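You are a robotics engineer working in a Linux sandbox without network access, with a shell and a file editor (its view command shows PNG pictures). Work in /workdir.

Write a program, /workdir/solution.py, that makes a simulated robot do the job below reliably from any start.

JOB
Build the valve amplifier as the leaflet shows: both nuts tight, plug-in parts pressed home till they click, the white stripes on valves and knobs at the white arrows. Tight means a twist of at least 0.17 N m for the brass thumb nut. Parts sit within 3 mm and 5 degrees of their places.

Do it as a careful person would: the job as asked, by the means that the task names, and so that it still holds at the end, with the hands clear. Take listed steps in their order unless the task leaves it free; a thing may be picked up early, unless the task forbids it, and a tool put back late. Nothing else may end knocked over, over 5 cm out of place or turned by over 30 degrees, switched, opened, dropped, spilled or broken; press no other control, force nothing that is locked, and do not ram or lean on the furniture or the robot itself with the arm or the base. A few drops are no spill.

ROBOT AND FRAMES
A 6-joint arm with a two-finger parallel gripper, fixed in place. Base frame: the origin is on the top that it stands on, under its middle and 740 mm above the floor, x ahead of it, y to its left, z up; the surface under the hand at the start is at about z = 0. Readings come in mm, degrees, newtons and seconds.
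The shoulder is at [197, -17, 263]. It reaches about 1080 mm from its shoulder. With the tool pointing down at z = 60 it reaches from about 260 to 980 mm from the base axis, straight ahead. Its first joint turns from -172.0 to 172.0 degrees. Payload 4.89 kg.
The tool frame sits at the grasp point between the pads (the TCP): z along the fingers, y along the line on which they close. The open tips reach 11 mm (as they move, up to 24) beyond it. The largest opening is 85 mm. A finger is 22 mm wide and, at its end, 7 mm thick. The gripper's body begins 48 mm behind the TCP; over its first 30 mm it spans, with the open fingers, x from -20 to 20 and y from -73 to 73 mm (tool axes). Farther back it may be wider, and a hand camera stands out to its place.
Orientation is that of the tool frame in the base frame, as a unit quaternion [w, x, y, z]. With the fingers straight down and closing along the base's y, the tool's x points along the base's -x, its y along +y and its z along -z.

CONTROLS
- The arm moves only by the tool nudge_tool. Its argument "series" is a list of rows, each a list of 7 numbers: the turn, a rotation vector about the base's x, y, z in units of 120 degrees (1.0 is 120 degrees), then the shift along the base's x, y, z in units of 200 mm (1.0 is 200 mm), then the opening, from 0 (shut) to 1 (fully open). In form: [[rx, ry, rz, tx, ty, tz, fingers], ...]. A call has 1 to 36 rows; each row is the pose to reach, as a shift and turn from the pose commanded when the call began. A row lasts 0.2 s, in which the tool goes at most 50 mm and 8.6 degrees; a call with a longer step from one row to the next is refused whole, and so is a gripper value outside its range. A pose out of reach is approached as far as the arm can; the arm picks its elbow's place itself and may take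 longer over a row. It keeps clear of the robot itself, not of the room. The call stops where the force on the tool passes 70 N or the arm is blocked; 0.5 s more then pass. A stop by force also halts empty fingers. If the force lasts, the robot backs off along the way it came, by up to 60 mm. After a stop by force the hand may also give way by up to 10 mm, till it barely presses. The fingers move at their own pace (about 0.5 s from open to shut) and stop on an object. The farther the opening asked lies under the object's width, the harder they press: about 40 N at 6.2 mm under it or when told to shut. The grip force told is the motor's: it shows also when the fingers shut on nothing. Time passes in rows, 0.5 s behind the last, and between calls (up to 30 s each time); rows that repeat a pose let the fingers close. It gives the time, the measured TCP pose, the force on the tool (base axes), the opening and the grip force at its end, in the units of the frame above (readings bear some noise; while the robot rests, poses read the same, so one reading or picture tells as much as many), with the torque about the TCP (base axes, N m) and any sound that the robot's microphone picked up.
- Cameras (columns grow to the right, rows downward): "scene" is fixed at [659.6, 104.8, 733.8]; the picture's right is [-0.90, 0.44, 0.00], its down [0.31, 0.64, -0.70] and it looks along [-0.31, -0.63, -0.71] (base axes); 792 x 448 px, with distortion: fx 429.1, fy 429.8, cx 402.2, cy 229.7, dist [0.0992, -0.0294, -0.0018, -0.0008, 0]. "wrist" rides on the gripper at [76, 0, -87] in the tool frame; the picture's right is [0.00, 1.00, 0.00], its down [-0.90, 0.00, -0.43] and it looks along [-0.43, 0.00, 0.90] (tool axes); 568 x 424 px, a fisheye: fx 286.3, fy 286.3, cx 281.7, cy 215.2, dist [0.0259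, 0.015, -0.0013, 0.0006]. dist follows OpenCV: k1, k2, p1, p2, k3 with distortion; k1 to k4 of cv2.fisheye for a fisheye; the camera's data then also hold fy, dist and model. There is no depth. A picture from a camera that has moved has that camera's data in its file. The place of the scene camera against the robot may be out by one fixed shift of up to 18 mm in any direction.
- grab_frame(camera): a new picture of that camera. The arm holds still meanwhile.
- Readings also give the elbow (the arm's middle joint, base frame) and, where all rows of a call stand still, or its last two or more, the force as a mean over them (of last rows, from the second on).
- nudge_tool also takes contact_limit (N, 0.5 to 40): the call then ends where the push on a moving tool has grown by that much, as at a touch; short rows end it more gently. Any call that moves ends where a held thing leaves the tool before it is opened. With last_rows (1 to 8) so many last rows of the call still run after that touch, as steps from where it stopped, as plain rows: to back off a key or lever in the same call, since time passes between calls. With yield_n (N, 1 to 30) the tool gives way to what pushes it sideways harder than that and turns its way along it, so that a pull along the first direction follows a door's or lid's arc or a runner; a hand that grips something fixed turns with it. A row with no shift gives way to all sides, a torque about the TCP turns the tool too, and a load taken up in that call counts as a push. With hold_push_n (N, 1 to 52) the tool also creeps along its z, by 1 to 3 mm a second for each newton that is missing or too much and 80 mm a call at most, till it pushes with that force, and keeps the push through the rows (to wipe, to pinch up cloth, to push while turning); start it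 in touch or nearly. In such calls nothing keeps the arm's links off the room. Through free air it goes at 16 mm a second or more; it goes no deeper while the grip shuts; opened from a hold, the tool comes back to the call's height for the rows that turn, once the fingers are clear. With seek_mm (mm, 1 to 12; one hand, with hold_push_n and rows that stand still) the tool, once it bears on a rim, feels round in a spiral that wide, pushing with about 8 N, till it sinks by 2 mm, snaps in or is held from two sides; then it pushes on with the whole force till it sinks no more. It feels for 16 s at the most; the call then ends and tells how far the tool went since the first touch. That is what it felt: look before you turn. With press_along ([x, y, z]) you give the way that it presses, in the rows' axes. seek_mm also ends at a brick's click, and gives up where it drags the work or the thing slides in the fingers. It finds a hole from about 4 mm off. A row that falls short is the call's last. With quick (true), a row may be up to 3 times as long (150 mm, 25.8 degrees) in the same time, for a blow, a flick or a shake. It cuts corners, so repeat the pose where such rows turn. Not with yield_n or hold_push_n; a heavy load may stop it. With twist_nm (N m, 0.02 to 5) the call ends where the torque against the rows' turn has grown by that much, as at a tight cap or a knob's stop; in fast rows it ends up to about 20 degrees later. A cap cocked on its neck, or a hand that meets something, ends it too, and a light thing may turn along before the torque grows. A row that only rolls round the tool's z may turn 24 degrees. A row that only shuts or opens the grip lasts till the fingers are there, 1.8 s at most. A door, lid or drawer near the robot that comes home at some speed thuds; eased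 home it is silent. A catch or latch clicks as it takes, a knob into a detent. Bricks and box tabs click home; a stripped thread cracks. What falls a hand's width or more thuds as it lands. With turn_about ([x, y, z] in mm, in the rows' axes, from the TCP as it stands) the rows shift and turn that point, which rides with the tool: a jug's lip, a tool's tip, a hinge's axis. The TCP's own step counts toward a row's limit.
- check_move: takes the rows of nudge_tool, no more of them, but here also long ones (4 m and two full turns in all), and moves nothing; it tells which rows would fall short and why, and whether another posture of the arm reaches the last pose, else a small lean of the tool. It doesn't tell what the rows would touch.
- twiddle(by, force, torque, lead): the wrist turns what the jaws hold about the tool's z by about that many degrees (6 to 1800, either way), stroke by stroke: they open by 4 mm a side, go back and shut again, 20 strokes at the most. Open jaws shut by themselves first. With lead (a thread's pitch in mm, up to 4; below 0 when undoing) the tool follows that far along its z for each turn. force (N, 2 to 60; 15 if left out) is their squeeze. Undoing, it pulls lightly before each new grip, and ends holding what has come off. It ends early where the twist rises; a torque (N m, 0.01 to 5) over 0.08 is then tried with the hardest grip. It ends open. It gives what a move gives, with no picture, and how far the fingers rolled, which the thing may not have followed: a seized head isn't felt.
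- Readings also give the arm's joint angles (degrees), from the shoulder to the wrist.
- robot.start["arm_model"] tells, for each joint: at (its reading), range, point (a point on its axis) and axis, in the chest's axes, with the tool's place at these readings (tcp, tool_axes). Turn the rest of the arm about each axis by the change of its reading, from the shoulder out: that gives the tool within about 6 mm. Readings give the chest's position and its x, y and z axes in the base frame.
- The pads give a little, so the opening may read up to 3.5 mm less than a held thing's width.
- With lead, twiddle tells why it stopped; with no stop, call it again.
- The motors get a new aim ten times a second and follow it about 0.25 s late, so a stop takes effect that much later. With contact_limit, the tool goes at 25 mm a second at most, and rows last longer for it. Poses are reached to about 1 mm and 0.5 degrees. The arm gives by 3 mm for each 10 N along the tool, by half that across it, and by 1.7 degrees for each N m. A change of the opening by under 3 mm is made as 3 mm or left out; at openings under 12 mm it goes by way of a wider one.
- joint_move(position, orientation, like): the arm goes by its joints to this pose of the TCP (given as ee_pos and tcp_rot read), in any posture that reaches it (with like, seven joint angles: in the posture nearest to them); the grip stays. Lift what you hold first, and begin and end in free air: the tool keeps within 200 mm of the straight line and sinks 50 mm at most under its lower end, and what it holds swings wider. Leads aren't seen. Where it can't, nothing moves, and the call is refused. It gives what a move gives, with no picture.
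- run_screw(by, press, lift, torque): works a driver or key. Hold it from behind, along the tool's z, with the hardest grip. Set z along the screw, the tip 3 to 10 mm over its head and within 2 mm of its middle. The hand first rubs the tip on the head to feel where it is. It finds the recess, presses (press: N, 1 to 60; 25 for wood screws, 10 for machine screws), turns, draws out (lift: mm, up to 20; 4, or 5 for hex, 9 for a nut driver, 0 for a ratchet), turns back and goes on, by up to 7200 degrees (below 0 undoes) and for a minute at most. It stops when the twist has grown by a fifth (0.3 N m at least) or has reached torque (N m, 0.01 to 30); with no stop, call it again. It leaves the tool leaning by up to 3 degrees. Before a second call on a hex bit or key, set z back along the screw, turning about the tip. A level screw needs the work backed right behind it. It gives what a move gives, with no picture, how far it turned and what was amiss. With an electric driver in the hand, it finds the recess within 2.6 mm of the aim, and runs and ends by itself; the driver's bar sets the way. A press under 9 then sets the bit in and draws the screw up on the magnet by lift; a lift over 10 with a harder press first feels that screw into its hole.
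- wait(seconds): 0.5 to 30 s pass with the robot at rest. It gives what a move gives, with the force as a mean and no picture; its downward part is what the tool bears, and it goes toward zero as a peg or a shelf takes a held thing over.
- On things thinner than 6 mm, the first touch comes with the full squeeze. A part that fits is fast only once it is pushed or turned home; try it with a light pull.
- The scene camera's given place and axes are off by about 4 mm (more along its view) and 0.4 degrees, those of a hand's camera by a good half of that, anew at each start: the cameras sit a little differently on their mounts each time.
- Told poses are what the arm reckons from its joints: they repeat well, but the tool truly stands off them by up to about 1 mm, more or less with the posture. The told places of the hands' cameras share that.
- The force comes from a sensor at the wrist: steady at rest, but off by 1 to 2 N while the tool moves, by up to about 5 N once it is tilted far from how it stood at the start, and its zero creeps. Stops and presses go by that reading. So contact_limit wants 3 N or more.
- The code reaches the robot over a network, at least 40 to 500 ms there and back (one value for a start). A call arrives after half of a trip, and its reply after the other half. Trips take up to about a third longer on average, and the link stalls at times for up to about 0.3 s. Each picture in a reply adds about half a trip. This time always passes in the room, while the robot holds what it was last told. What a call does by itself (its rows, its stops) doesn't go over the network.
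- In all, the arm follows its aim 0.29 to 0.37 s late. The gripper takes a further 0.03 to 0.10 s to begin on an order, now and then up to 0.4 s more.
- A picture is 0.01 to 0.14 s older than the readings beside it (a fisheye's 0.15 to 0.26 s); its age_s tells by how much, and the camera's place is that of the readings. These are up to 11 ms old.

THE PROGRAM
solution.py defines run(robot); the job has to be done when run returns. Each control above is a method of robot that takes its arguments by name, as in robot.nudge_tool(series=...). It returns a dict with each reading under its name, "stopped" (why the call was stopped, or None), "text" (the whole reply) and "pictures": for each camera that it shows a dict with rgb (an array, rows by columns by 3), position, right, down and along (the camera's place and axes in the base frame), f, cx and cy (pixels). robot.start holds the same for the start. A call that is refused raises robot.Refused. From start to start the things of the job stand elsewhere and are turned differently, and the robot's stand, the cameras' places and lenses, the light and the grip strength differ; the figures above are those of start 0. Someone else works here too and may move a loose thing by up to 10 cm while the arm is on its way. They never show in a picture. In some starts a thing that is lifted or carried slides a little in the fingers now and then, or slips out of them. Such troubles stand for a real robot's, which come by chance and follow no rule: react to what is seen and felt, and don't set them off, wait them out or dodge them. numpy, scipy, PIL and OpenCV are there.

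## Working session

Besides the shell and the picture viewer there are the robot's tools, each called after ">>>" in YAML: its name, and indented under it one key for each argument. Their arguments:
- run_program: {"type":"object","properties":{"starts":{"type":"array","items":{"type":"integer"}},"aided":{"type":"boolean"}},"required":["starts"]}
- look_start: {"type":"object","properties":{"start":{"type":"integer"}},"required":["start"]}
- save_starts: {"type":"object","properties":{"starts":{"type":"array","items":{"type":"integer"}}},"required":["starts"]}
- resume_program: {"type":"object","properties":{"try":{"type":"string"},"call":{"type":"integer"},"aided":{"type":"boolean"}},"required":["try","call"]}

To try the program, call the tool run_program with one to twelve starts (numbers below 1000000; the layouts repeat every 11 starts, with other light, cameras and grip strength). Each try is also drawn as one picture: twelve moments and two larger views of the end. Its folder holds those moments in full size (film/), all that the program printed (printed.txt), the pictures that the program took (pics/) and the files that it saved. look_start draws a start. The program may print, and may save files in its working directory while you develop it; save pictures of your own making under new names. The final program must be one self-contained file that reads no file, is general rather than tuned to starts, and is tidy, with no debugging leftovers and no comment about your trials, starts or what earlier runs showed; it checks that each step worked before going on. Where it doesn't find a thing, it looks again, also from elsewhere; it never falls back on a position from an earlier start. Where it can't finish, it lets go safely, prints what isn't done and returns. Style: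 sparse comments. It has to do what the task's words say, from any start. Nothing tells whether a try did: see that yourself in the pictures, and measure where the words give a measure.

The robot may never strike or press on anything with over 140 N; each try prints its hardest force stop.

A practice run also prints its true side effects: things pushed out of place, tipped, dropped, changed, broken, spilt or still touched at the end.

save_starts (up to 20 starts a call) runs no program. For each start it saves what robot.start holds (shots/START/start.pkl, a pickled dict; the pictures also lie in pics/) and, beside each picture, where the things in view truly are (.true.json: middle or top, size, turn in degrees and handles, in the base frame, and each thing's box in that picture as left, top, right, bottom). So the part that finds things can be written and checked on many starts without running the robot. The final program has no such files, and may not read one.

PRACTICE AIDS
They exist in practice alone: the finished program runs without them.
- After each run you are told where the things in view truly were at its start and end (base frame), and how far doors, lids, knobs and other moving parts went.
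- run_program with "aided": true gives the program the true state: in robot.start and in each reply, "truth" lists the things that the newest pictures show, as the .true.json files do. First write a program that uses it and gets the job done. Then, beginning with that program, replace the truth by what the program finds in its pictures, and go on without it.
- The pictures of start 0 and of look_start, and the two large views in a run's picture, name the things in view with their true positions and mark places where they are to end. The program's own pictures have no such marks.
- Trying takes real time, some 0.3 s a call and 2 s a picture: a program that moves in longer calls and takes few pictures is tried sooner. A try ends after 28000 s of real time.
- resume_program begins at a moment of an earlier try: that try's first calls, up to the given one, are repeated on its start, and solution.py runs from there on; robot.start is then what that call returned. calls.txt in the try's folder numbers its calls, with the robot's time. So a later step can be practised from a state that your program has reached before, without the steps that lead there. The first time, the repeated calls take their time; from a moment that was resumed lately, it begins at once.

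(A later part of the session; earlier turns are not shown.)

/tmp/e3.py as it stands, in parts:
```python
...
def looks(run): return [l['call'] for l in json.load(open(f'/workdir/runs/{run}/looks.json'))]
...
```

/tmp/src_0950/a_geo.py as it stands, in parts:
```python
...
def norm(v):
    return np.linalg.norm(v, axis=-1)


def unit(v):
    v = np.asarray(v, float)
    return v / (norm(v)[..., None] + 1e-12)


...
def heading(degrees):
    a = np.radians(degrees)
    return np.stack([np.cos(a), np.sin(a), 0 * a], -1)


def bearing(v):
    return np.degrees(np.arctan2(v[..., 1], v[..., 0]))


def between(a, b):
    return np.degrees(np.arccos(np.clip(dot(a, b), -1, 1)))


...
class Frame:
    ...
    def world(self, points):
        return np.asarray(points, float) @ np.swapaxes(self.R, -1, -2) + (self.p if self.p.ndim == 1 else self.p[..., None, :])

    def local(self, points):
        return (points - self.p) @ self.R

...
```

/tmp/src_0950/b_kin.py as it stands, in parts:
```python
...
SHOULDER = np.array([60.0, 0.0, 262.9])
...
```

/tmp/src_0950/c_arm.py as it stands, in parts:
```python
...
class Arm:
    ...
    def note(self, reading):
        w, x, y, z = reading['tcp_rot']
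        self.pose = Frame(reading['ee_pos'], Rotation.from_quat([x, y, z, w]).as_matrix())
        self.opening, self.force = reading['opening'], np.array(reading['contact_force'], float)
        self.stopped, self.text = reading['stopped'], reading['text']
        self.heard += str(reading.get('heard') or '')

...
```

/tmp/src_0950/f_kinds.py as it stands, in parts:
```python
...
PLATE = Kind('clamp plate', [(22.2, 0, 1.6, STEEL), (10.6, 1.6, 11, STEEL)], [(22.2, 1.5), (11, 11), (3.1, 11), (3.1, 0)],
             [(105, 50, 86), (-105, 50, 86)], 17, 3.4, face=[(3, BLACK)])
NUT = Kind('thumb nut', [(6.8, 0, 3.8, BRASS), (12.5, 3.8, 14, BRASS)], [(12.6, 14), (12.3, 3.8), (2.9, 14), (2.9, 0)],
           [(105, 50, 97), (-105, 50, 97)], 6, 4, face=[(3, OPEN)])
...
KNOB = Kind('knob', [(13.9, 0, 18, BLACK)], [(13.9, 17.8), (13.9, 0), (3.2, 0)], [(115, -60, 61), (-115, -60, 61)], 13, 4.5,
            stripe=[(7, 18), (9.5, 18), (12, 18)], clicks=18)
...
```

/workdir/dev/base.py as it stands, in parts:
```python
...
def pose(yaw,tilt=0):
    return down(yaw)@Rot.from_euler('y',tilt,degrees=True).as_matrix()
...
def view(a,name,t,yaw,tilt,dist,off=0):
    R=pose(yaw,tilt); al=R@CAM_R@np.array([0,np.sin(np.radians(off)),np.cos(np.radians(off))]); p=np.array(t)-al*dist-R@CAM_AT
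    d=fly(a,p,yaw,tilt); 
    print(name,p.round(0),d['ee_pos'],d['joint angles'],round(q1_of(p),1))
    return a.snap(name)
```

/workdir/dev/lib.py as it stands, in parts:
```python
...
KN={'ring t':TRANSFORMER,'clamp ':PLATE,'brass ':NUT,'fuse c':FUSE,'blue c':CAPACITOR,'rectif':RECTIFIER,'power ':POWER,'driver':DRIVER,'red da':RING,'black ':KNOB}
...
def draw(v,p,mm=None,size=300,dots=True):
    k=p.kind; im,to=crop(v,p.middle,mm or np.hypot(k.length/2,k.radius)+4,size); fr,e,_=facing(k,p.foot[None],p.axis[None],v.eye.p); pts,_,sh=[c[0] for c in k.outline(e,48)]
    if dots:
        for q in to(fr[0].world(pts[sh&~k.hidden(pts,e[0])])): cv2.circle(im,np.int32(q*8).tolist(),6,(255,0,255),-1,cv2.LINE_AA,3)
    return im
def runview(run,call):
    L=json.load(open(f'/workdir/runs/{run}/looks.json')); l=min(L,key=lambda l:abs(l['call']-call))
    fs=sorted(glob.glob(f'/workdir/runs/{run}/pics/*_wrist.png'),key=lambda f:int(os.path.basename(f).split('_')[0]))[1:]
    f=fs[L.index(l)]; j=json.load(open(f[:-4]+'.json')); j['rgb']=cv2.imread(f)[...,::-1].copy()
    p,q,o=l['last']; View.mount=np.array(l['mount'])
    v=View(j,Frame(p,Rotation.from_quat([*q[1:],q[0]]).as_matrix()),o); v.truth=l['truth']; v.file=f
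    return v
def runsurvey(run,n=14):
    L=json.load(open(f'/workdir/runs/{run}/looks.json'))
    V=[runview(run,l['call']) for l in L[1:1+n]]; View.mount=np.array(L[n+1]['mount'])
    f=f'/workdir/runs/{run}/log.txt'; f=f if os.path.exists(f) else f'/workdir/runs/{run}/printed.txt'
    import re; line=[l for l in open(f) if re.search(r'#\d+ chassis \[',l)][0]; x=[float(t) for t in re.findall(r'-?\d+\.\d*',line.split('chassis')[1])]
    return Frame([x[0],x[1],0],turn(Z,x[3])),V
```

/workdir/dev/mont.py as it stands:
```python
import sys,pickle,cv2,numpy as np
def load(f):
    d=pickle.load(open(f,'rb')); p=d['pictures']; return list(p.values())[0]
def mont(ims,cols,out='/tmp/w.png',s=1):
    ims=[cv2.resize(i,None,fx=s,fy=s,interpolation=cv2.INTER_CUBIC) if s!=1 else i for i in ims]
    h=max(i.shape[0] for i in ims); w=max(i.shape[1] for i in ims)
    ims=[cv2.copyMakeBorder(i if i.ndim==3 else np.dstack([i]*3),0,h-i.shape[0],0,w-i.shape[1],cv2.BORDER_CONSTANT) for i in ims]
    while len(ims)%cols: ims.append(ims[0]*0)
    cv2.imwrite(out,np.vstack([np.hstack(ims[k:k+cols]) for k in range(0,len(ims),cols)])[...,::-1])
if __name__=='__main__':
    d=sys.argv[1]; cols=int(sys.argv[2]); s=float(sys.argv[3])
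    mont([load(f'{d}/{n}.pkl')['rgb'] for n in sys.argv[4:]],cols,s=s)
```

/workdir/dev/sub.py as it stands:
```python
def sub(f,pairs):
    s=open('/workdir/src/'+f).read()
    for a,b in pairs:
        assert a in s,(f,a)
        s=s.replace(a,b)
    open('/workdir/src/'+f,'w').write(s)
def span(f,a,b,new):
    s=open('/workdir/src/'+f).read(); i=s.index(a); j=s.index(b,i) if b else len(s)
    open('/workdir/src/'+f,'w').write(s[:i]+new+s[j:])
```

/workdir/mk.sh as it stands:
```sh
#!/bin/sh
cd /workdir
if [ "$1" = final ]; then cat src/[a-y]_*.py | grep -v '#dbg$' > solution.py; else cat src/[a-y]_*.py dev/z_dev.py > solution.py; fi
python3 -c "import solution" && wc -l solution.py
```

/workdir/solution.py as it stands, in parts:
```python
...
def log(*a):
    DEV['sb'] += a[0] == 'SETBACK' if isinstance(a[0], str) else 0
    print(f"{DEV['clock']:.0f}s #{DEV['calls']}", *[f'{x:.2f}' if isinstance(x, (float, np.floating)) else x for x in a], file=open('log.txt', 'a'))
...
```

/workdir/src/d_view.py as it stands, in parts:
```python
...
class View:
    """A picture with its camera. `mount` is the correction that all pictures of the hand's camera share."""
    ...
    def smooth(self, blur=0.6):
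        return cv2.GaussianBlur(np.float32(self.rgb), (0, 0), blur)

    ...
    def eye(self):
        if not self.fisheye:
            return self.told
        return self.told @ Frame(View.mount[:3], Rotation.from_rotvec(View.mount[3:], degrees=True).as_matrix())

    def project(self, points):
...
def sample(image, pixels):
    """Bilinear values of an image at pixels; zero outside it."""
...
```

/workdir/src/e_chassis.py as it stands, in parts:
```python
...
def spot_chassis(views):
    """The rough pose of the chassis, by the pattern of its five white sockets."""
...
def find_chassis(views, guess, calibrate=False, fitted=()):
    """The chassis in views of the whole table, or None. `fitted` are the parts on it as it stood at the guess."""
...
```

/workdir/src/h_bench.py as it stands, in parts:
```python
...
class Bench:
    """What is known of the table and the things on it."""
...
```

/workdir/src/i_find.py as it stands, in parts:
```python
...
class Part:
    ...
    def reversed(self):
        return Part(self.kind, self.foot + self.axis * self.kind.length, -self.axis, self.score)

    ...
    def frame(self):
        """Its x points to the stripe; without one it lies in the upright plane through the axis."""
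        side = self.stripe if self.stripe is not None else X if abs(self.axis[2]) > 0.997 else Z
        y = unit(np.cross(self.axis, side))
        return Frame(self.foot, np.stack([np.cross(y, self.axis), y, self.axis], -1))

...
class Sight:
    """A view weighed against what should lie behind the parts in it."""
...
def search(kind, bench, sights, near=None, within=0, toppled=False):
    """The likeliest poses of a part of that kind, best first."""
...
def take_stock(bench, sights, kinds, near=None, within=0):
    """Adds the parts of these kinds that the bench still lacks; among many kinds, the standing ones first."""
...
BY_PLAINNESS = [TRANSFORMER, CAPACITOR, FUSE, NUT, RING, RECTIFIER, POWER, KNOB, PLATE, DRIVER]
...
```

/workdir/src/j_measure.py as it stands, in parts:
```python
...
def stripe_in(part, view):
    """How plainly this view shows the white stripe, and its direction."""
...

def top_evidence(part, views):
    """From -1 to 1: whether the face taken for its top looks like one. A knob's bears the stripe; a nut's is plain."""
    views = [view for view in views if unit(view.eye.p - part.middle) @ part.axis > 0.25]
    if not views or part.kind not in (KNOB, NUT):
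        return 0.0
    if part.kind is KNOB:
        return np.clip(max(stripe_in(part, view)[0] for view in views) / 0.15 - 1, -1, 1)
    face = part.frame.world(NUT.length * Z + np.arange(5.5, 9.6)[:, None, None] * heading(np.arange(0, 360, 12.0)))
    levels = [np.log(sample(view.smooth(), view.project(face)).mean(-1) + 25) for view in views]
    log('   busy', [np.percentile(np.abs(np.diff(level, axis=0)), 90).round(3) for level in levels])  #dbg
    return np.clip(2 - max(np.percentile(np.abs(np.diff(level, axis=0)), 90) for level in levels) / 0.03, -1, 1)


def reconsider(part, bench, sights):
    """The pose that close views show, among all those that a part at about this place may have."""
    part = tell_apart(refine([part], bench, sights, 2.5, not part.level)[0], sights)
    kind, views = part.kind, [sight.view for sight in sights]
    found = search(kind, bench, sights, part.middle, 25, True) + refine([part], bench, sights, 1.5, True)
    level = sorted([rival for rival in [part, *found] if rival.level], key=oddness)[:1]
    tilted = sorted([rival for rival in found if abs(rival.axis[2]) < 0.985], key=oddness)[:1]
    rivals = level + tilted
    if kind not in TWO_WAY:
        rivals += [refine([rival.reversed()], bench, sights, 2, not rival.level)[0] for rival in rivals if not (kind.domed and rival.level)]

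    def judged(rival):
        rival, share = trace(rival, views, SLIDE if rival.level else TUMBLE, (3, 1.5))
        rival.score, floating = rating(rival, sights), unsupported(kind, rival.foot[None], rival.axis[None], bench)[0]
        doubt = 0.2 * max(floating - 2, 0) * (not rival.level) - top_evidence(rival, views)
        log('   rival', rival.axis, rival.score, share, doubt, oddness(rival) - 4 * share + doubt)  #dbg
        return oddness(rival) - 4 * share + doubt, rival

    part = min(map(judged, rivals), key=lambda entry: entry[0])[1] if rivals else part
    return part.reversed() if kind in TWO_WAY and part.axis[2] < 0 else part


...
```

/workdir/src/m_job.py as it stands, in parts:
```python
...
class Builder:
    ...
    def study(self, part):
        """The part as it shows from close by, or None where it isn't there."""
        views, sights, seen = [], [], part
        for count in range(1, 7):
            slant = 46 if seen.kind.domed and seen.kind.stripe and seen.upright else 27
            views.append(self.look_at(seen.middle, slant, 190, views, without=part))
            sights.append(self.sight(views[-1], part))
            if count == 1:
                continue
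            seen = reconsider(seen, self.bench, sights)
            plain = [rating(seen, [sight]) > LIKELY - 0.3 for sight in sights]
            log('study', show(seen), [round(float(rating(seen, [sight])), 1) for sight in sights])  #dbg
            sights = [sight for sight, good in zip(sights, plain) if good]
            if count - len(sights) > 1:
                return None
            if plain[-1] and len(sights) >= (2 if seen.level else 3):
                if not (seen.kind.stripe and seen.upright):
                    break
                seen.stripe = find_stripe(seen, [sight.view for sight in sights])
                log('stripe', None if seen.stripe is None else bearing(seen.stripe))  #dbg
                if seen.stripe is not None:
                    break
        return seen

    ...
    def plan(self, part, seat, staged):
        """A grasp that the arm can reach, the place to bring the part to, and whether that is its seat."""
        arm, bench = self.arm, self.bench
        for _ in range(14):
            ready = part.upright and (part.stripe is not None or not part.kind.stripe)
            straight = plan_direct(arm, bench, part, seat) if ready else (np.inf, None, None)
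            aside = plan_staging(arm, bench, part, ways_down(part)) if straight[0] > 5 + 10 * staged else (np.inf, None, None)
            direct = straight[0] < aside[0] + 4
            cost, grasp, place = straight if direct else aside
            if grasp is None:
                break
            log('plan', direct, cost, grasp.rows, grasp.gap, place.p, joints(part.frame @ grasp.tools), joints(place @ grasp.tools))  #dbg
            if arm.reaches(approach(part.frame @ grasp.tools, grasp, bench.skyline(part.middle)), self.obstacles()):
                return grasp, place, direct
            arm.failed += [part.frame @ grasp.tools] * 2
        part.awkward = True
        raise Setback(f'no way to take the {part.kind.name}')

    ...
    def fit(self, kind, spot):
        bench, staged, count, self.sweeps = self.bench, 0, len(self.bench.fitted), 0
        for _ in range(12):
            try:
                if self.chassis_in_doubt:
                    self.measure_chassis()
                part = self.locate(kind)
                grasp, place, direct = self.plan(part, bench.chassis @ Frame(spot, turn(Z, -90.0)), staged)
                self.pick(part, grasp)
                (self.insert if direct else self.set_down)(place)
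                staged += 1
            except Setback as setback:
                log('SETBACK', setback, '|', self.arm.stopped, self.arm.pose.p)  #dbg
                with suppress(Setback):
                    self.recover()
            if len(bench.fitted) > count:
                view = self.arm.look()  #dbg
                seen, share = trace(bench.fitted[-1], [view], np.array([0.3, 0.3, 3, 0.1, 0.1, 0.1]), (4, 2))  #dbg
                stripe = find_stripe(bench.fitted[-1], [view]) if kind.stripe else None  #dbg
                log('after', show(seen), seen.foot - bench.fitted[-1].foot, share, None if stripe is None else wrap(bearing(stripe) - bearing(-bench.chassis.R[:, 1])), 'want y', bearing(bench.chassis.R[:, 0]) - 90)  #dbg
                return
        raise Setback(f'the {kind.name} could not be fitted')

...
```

```bash
cd /workdir && cat > /tmp/e.py <<'E'
exec(open('/workdir/dev/sub.py').read())
sub('m_job.py',[
('''                log('SETBACK', setback, '|', self.arm.stopped, self.arm.pose.p)  #dbg
''','''                log('SETBACK', setback, '|', self.arm.stopped, self.arm.pose.p)  #dbg
                print(f'Trying again: {setback}.')
'''),
])
E
python3 /tmp/e.py && ./mk.sh final && cat > /tmp/unused.py <<'E'
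import ast,collections,re
s=open('/workdir/solution.py').read(); t=ast.parse(s)
loads=collections.Counter(n.id for n in ast.walk(t) if isinstance(n,ast.Name) and isinstance(n.ctx,ast.Load))
attrs=collections.Counter(n.attr for n in ast.walk(t) if isinstance(n,ast.Attribute) and isinstance(n.ctx,ast.Load))
for n in ast.walk(t):
    if isinstance(n,(ast.FunctionDef,ast.ClassDef)) and not loads[n.name] and not attrs[n.name] and not n.name.startswith('__'): print('unused def',n.name)
    if isinstance(n,ast.Attribute) and isinstance(n.ctx,ast.Store) and not attrs[n.attr]: print('unused attr',n.attr,n.lineno)
    if isinstance(n,ast.FunctionDef):
        L={m.id for m in ast.walk(n) if isinstance(m,ast.Name) and isinstance(m.ctx,ast.Load)}
        for a in n.args.args:
            if a.arg not in L and a.arg!='self': print('unused arg',n.name,a.arg)
        for m in ast.walk(n):
            if isinstance(m,ast.Name) and isinstance(m.ctx,ast.Store) and m.id not in L and m.id!='_': print('unused var',n.name,m.id)
for n in t.body:
    if isinstance(n,ast.Assign):
        for m in ast.walk(n):
            if isinstance(m,ast.Name) and isinstance(m.ctx,ast.Store) and not loads[m.id]: print('unused global',m.id)
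import builtins
defined={n.id for n in ast.walk(t) if isinstance(n,ast.Name) and isinstance(n.ctx,ast.Store)}|{n.name for n in ast.walk(t) if isinstance(n,(ast.FunctionDef,ast.ClassDef,ast.ExceptHandler))}|{a.arg for a in ast.walk(t) if isinstance(a,ast.arg)}|{(a.asname or a.name) for a in ast.walk(t) if isinstance(a,ast.alias)}
print('undefined',[k for k in loads if k not in defined and not hasattr(builtins,k)])
print('long lines',sum(len(l)>140 for l in s.split('\n')),max(map(len,s.split('\n'))))
E
python3 /tmp/unused.py; grep -n "open(\|dbg\|log(" solution.py | grep -v "np.log\|\.open" ; tail -5 solution.py; grep -n "the grip on the clamp" -B8 -A6 runs/023_start34/log.txt | cut -c1-200
```

```text
1938 solution.py
unused var plan cost
unused attr text 237
undefined []
long lines 9 148
    try:
        builder.build()
    except Setback as setback:
        print(f'Stopped: {setback}. Not fitted: {", ".join(builder.undone())}.')
    builder.stand_clear()
65-334s #155    rival [ 0.  0. -1.] 6.32 0.63 0.00 -8.72
66-334s #155    rival [ 0.11 -0.89  0.44] 3.20 0.41 0.04 -4.39
67-334s #155    rival [0. 0. 1.] 5.81 0.70 0.00 -8.63
68-334s #155    rival [ 0.12  0.95 -0.3 ] 3.57 0.42 0.22 -4.55
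69-334s #155 study <clamp [ 506.6 -572.9    5.5] s6.3 ax[ 0.  0. -1.] T[-0.6 -0.1  0.5]> [5.8, 6.0]
70-334s #155 plan False 15.04 [ 345.   -116.     -8.     -2.     70.     14.79] 13 [ 503.46 -445.05   20.86] [-46.71  74.73  42.02  72.58 142.32 -39.17] [-45.18  52.57 116.22 205.09 120.47  34.62]
71-343s #159 near <clamp [ 504.2 -572.9    5.5] s6.3 ax[ 0.  0. -1.] T[ 1.8 -0.1  0.5]> [-2.41 -0.04  0.  ] 3.85 0.29
72-356s #165 grip 21.20 [ 1.3 -2.3 -3.2] [ 0.06 -0.1   0.75] 35.20
73:356s #165 SETBACK the grip on the clamp plate is wrong | None [ 515.4 -570.    23.3]
74-371s #172    rival [0. 0. 1.] 6.19 0.84 0.00 -9.54
75-371s #172    rival [-0.91 -0.27 -0.31] 3.35 0.48 0.00 -4.76
76-371s #172    rival [ 0.  0. -1.] 5.59 0.63 0.00 -8.03
77-371s #172    rival [0.44 0.06 0.9 ] 3.56 0.31 0.00 -4.39
78-371s #172 study <clamp [ 506.  -572.9    5.5] s6.2 T[-1.  -0.1  0.5]> [5.5, 6.1]
79-371s #172 plan True 0.02 [120.    0.    0.    3.4   0.    0. ] 13 [ 233.57 -655.11   86.  ] [-62.73  50.07  82.72 132.79  90.    -2.73] [-86.56  37.43  91.25 128.68  90.     3.39]
```

```bash
cd /workdir && cat > /tmp/r0.py <<'E'
exec(open('/workdir/dev/lib.py').read())
log=lambda *a:None
for run in sys.argv[1:]:
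    ch,V=runsurvey(run); m=View.mount
    g=spot_chassis(V[:4]); c=find_chassis(V,ch,True); View.mount=m
    T=[t for v in V for t in v.truth]
    b=Bench(ch,V); take_stock(b,[Sight(v,b) for v in V],BY_PLAINNESS)
    err=[min(norm(p.middle-t['centre']) for t in T if KN.get(t['name'][:6]) is p.kind or 0*print) if any(KN.get(t['name'][:6]) is p.kind for t in T) else -1 for p in []]
    err=[round(min([norm(p.middle-t['centre']) for t in T if KN.get(t['name'][:6]) is p.kind] or [-1]),1) for p in b.parts]
    print(run,(c.p-ch.p).round(1),b.table.local(SHOULDER).round(),b.foam.p.round(),bool(b.leaflet),len(b.parts),'min score',round(min(p.score for p in b.parts),1),err,flush=True)
E
(python3 /tmp/r0.py 023_start33 023_start34 023_start26 021_start24 021_start19 > /tmp/ra.txt 2>&1 &  python3 /tmp/r0.py 024_start28 024_start31 024_start32 021_start18 021_start16 > /tmp/rb.txt 2>&1; wait); cat /tmp/ra.txt /tmp/rb.txt | sed 's/np.float64//g; s/[()]//g'; grep -h " table " runs/021_*/log.txt
```

```text
023_start33 [-0.3 -0.7  0. ] [553.  98. 263.] [ 220. -268.    0.] True 18 min score 4.2 [1.8, 3.5, 4.3, 3.1, -1, 2.8, 2.4, 2.1, 1.7, -1, 1.7, 1.3, 91.5, 1.9, 1.8, 2.2, 1.1, 1.7]
023_start34 [-0.  -0.1  0. ] [550. 151. 263.] [ 276. -258.    0.] True 18 min score 3.5 [1.3, 1.3, 1.3, 1.8, -1, 0.6, 1.0, 0.5, 0.4, -1, 0.4, 0.3, 289.2, 0.4, 0.6, 1.8, 1.4, 1.1]
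023_start26 [-0.2  0.1  0. ] [549.  51. 263.] [ 174. -266.    0.] True 18 min score 3.5 [0.5, 0.6, 1.2, 1.6, -1, 1.0, 0.3, 0.3, 1.0, -1, 0.9, 0.6, 116.1, 0.1, 0.7, 0.5, 0.7, 0.7]
021_start24 [ 0.3 -0.   0. ] [-492. -210.  263.] [266. 304.   0.] True 18 min score 3.4 [1.8, 1.4, 0.8, 3.0, 1.5, 1.2, 1.2, 1.3, -1, 1.0, 1.3, 198.8, 1.3, 1.0, 2.4, 1.5, 1.1, -1]
021_start19 [0.1 0.1 0. ] [499. 150. 263.] [ 220. -207.    0.] True 18 min score 3.0 [1.1, 1.4, 1.1, 1.2, -1, 0.6, 0.7, 0.5, 0.5, -1, 1.4, 1.7, 0.1, 225.0, 0.9, 0.9, 2.0, 1.0]
024_start28 [-0.3  0.1  0. ] [549.  98. 263.] [ 187. -275.    0.] True 18 min score 3.6 [0.2, 0.5, 1.9, 1.0, -1, 0.3, 0.1, 0.6, 1.1, -1, 1.4, 1.6, 1.2, 104.4, 0.7, 0.9, 1.0, 0.5]
024_start31 [0.1 0.1 0. ] [552. 150. 263.] [ 300. -272.    0.] True 18 min score 3.7 [0.1, 0.8, 2.0, 1.4, -1, 1.2, 1.6, 1.1, 0.8, 1.2, -1, 0.4, 1.5, 260.6, 1.2, 1.5, 0.9, 0.6]
024_start32 [-0.1  0.1  0. ] [549. 150. 263.] [ 273. -266.    0.] True 18 min score 3.9 [1.0, 1.2, 1.6, 1.2, -1, 0.5, 0.5, 0.8, 0.2, -1, 0.8, 1.5, 0.2, 259.9, 0.6, 0.7, 0.6, 0.6]
021_start18 [0.  0.6 0. ] [-458.  116.  263.] [710. 399.   0.] True 18 min score 3.3 [1.1, 1.4, 1.3, 0.8, -1, 1.2, 1.6, 0.4, 2.0, -1, 1.6, 0.9, 53.9, 1.2, 1.4, 0.6, 2.4, 1.0]
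021_start16 [-0.3 -0.1  0. ] [549. 148. 263.] [ 271. -265.    0.] True 18 min score 3.7 [1.4, 1.3, 1.5, 1.7, -1, 1.0, 1.7, 1.3, 0.7, -1, 1.3, 1.3, 1.2, 168.1, 1.7, 1.1, 1.3, 1.9]
44s #30 table [548.83 148.26 262.9 ] [ -3.59 -88.53   0.  ] [ 270.56 -265.27    0.  ] True [ 5.49  0.05 -0.16  0.  ]
48s #30 table [-457.74  116.07  262.9 ] [  42.61 -182.79    0.  ] [709.79 398.97   0.  ] True [ 5.22  0.   -0.09  0.  ]
39s #30 table [498.71 150.2  262.9 ] [ -24.86 -202.      0.  ] [ 219.65 -206.98    0.  ] True [ 5.33  0.08 -0.19  0.  ]
35s #30 table [-491.81 -210.    262.9 ] [ -2.69 104.68   0.  ] [266.17 304.42   0.  ] True [ 5.28  0.03 -0.08  0.  ]
```

```bash
cd /workdir && cat > /tmp/r1.py <<'E'
import glob,re,collections,numpy as np
M=collections.defaultdict(list)
for f in sorted(glob.glob('/workdir/runs/02[0-9]_*/log.txt')):
    R=[]
    for l in open(f):
        if ' rival ' in l:
            x=[float(t) for t in re.findall(r'-?\d+\.\d*(?:e-?\d+)?',l.split('rival')[1])]; R.append(x)
        elif ' study ' in l:
            k=re.search(r'<(\w+)',l).group(1)
            up=[r[-1] for r in R if r[2]>0.999]; dn=[r[-1] for r in R if r[2]<-0.999]; ti=[r[-1] for r in R if abs(r[2])<=0.999]
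            t=re.search(r' t(\d+)',l); t=int(t.group(1)) if t else 0
            if up and dn: M[k].append((round(min(dn)-min(up),2),t,f.split('/')[3],l.split()[1]))
            if R:
                s=sorted(r[-1] for r in R)
                if len(s)>1 and s[1]-s[0]<0.6 and ('T[' in l or k in('fuse','recti')): print('close',f.split('/')[3],round(s[1]-s[0],2),l.strip()[:130])
            R=[]
for k,v in M.items():
    v.sort(); print(k,len(v),v[:7],'median',np.median([a[0] for a in v]))
E
python3 /tmp/r1.py
```

```text
close 020_start24 0.06 115s #58 study <fuse  [ 39.1 246.3  13.9] s-2.7> [-2.5, -2.6]
close 021_start16 0.55 306s #153 study <clamp [ 222.2 -884.3    5.5] s5.1 T[0.8 0.3 0.5]> [4.6, 5.0]
close 021_start18 0.5 643s #263 study <thumb [525.  -96.4   7. ] s5.5 T[ 0.  -1.6  0. ]> [5.2, 5.1]
close 021_start19 0.52 193s #103 study <clamp [ 306.5 -733.6    5.5] s5.5 T[ 0.5 -0.4  0.5]> [5.6, 4.8]
close 021_start19 0.28 1334s #606 study <drive [ 338.6 -378.6   28.9] s3.3 ax[0.18 0.15 0.97] T[2.4 0.6 0.1]> [3.1, 3.1]
close 021_start19 0.45 1338s #608 study <drive [ 342.5 -376.4   28.5] s3.1 T[-1.5 -1.6  0.5]> [1.8, 2.9, 4.2]
close 021_start24 0.33 666s #255 study <fuse  [ 38.8 243.2  13.9] s5.0 ax[ 0.  0. -1.]> [4.5, 4.9]
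close 023_start25 0.59 298s #180 study <thumb [ 293.5 -579.4    7. ] s5.5 T[-0.5  0.4  0. ]> [5.5, 4.8]
close 023_start34 0.09 334s #155 study <clamp [ 506.6 -572.9    5.5] s6.3 ax[ 0.  0. -1.] T[-0.6 -0.1  0.5]> [5.8, 6.0]
close 024_start31 0.44 539s #219 study <thumb [ 506.7 -803.9    7. ] s5.6 T[-0.7  0.9  0. ]> [5.8, 4.7]
clamp 33 [(-0.09, 0, '023_start34', '#155'), (0.04, 0, '023_start33', '#135'), (0.52, 0, '021_start19', '#103'), (0.55, 0, '021_start16', '#153'), (0.8, 0, '021_start24', '#121'), (0.8, 0, '024_start31', '#160'), (0.83, 0, '024_start32', '#150')] median 1.48
thumb 32 [(1.11, 0, '021_start19', '#200'), (2.74, 0, '021_start19', '#159'), (2.8, 0, '023_start34', '#231'), (2.87, 0, '021_start18', '#289'), (2.94, 0, '024_start28', '#181'), (2.97, 0, '021_start18', '#263'), (3.04, 0, '021_start18', '#207')] median 3.21
fuse 20 [(-5.0, 0, '020_start24', '#47'), (-4.65, 0, '021_start24', '#255'), (-4.57, 0, '020_start24', '#69'), (-1.61, 0, '020_start24', '#95'), (-1.19, 0, '021_start24', '#283'), (-0.79, 0, '020_start24', '#92'), (-0.69, 0, '021_start24', '#281')] median 5.845000000000001
knob 25 [(2.98, 0, '021_start19', '#792'), (3.6, 0, '021_start19', '#820'), (3.62, 0, '021_start18', '#678'), (3.66, 0, '024_start28', '#681'), (3.67, 0, '021_start18', '#709'), (3.73, 0, '023_start26', '#674'), (3.83, 0, '021_start24', '#657')] median 3.94
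capac 22 [(1.52, 0, '021_start19', '#299'), (1.95, 0, '023_start33', '#317'), (2.29, 0, '024_start31', '#310'), (2.32, 0, '021_start18', '#355'), (2.37, 0, '024_start32', '#289'), (2.41, 0, '024_start31', '#340'), (2.51, 0, '021_start24', '#332')] median 2.895
dampe 1 [(1.71, 0, '021_start18', '#601')] median 1.71
```

```bash
cd /workdir && grep -n "#135 \|#128 \|#13[0-9] " runs/023_start33/log.txt | cut -c1-200; cat > /tmp/s0.py <<'E'
exec(open('/workdir/dev/lib.py').read())
log=lambda *a:None
ims=[]
for run,cs,p in (('023_start34',(153,155),(506.6,-572.9)),('023_start33',(133,135),(111,-644)),('021_start19',(101,103),(306.5,-733.6))):
  for c in cs:
    v=runview(run,c)
    t=min([t for t in v.truth if 'clamp' in t['name']],key=lambda t:norm(np.subtract(t['centre'][:2],p)))
    part=Part(PLATE,[*t['centre'][:2],0]); s=unit(v.eye.p-part.middle); print(run,c,t['centre'],round(between(s,Z)),round(bearing(s)),round(norm(v.eye.p-part.middle)))
    ims+=[draw(v,part,32,240,False),draw(v,part,32,240),draw(v,part.reversed(),32,240)]
mont(ims,6)
E
python3 /tmp/s0.py
```

```text
49:236s #128 near <clamp [ 111.7 -645.3    5.5] s6.7> [ 0.32 -0.15  0.  ] -2.51 0.05
50:236s #128 SETBACK the clamp plate has been moved | None [ 111.1 -645.    44.8]
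51:248s #135    rival [0. 0. 1.] -2.70 0.00 0.00 2.70
52:248s #135    rival [ 0.  0. -1.] -2.64 0.00 0.00 2.74
53:248s #135 study <clamp [ 118.4 -647.3    5.5] s-2.7> [-2.6, -2.5]
023_start34 153 [506.0, -573.0, 6.0] 23 120 284
023_start34 155 [506.0, -573.0, 6.0] 35 -105 284
023_start33 133 [30.0, -611.0, 6.0] 23 44 286
023_start33 135 [30.0, -611.0, 6.0] 34 -103 280
021_start19 101 [307.0, -734.0, 6.0] 24 104 281
021_start19 103 [307.0, -734.0, 6.0] 35 -121 280
```

View /tmp/w.png

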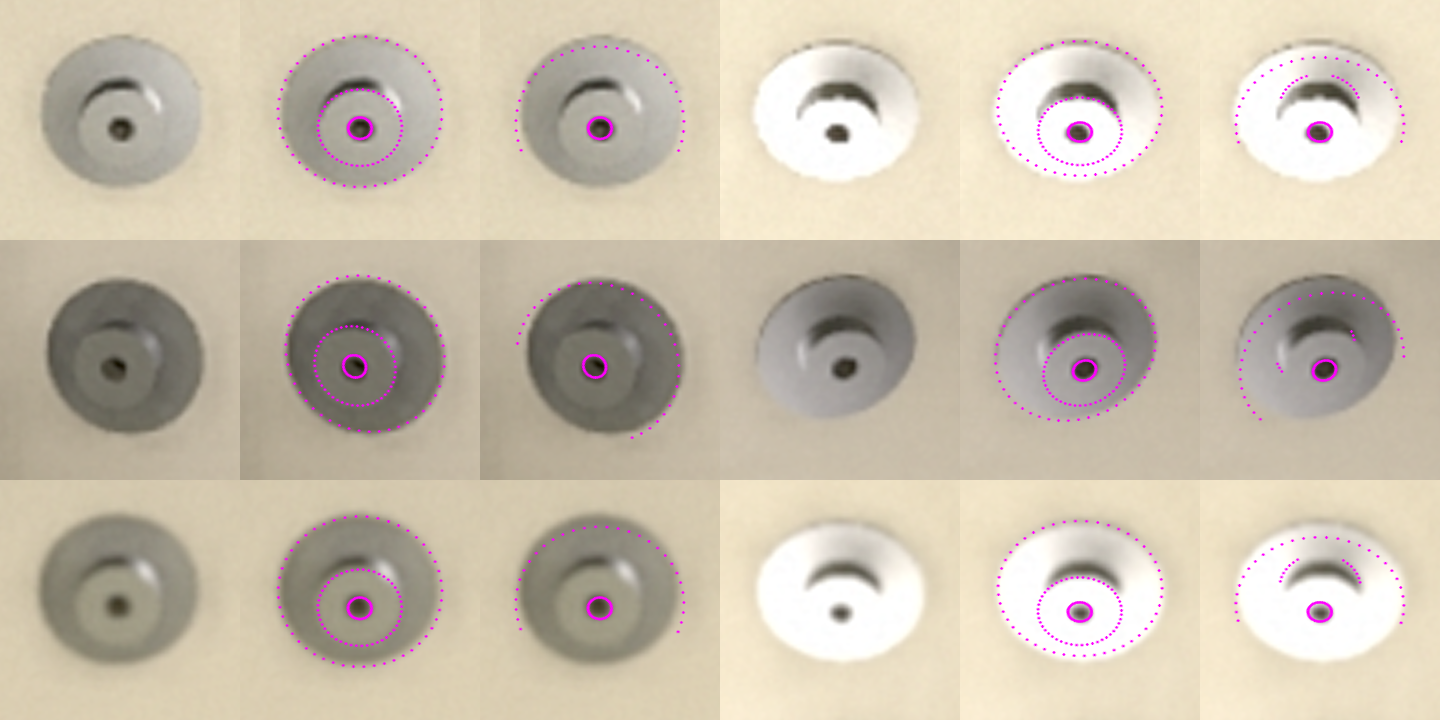

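```bash
cd /workdir && cat > /tmp/e.py <<'E'
exec(open('/workdir/dev/sub.py').read())
span('j_measure.py','def top_evidence','def reconsider','''def face_evidence(part, views):
    """From -1 to 1: whether a knob's top shows the stripe, and whether a nut's top or a plate's underside is plain."""
    side = -1 if part.kind is PLATE else 1
    views = [view for view in views if side * unit(view.eye.p - part.middle) @ part.axis > 0.25]
    if not views or part.kind not in (KNOB, NUT, PLATE):
        return 0.0
    if part.kind is KNOB:
        return np.clip(max(stripe_in(part, view)[0] for view in views) / 0.15 - 1, -1, 1)
    radii, height = (np.arange(5.5, 9.6), NUT.length) if part.kind is NUT else (np.arange(5.5, 16, 2), 0)
    face = part.frame.world(height * Z + radii[:, None, None] * heading(np.arange(0, 360, 12.0)))
    levels = [np.log(sample(view.smooth(), view.project(face)).mean(-1) + 25) for view in views]
    busy = max(np.percentile(np.abs(np.diff(level, axis=0)), 90) for level in levels)
    log('   busy', busy)  #dbg
    return np.clip(2 - busy / 0.03, -1, 1)


''')
sub('j_measure.py',[('top_evidence(rival','face_evidence(rival')])
sub('m_job.py',[('(2 if seen.level else 3)','(2 if seen.upright else 3)'),
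('''            cost, grasp, place = straight if direct else aside
''','''            _, grasp, place = straight if direct else aside
'''),("log('plan', direct, cost,","log('plan', direct, _,")])
sub('c_arm.py',[("        self.stopped, self.text = reading['stopped'], reading['text']\n","        self.stopped = reading['stopped']\n")])
E
python3 /tmp/e.py; cat > /tmp/s1.py <<'E'
exec(open('/workdir/dev/lib.py').read())
import re
B=[]
log=lambda *a:B.append(round(float(a[1]),3))
for f in sorted(glob.glob('/workdir/runs/02[1-9]_*/log.txt')):
    run=f.split('/')[3]
    for l in open(f):
        if ' study <clamp' in l and 'T[' in l and ' t' not in l.split('T[')[1][:22]:
            c=int(l.split()[1][1:]); x=[float(t) for t in re.findall(r'-?\d+\.\d*',l.split('<clamp')[1])]
            L=[k['call'] for k in json.load(open(f'/workdir/runs/{run}/looks.json')) if k['call']<=c][-2:]
            V=[runview(run,k) for k in L]
            face_evidence(Part(PLATE,[x[0],x[1],0]).reversed(),V)
print(sorted(B))
E
python3 /tmp/s1.py
```

```text
[0.128, 0.148, 0.186, 0.189, 0.191, 0.197, 0.226, 0.228, 0.233, 0.234, 0.235, 0.238, 0.243, 0.271, 0.273, 0.282, 0.325, 0.332, 0.332, 0.34, 0.353, 0.369, 0.369, 0.39, 0.399, 0.433, 0.457, 0.487, 0.537, 0.548]
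```

```bash
cd /workdir && ./mk.sh final && python3 /tmp/unused.py && cp solution.py dev/final_a.py && (nohup sh -c 'while true; do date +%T | tr "\n" " "; free -m | sed -n 2p; sleep 20; done' > /tmp/mem.log 2>&1 &)
```

```text
1941 solution.py
undefined []
long lines 9 148
```

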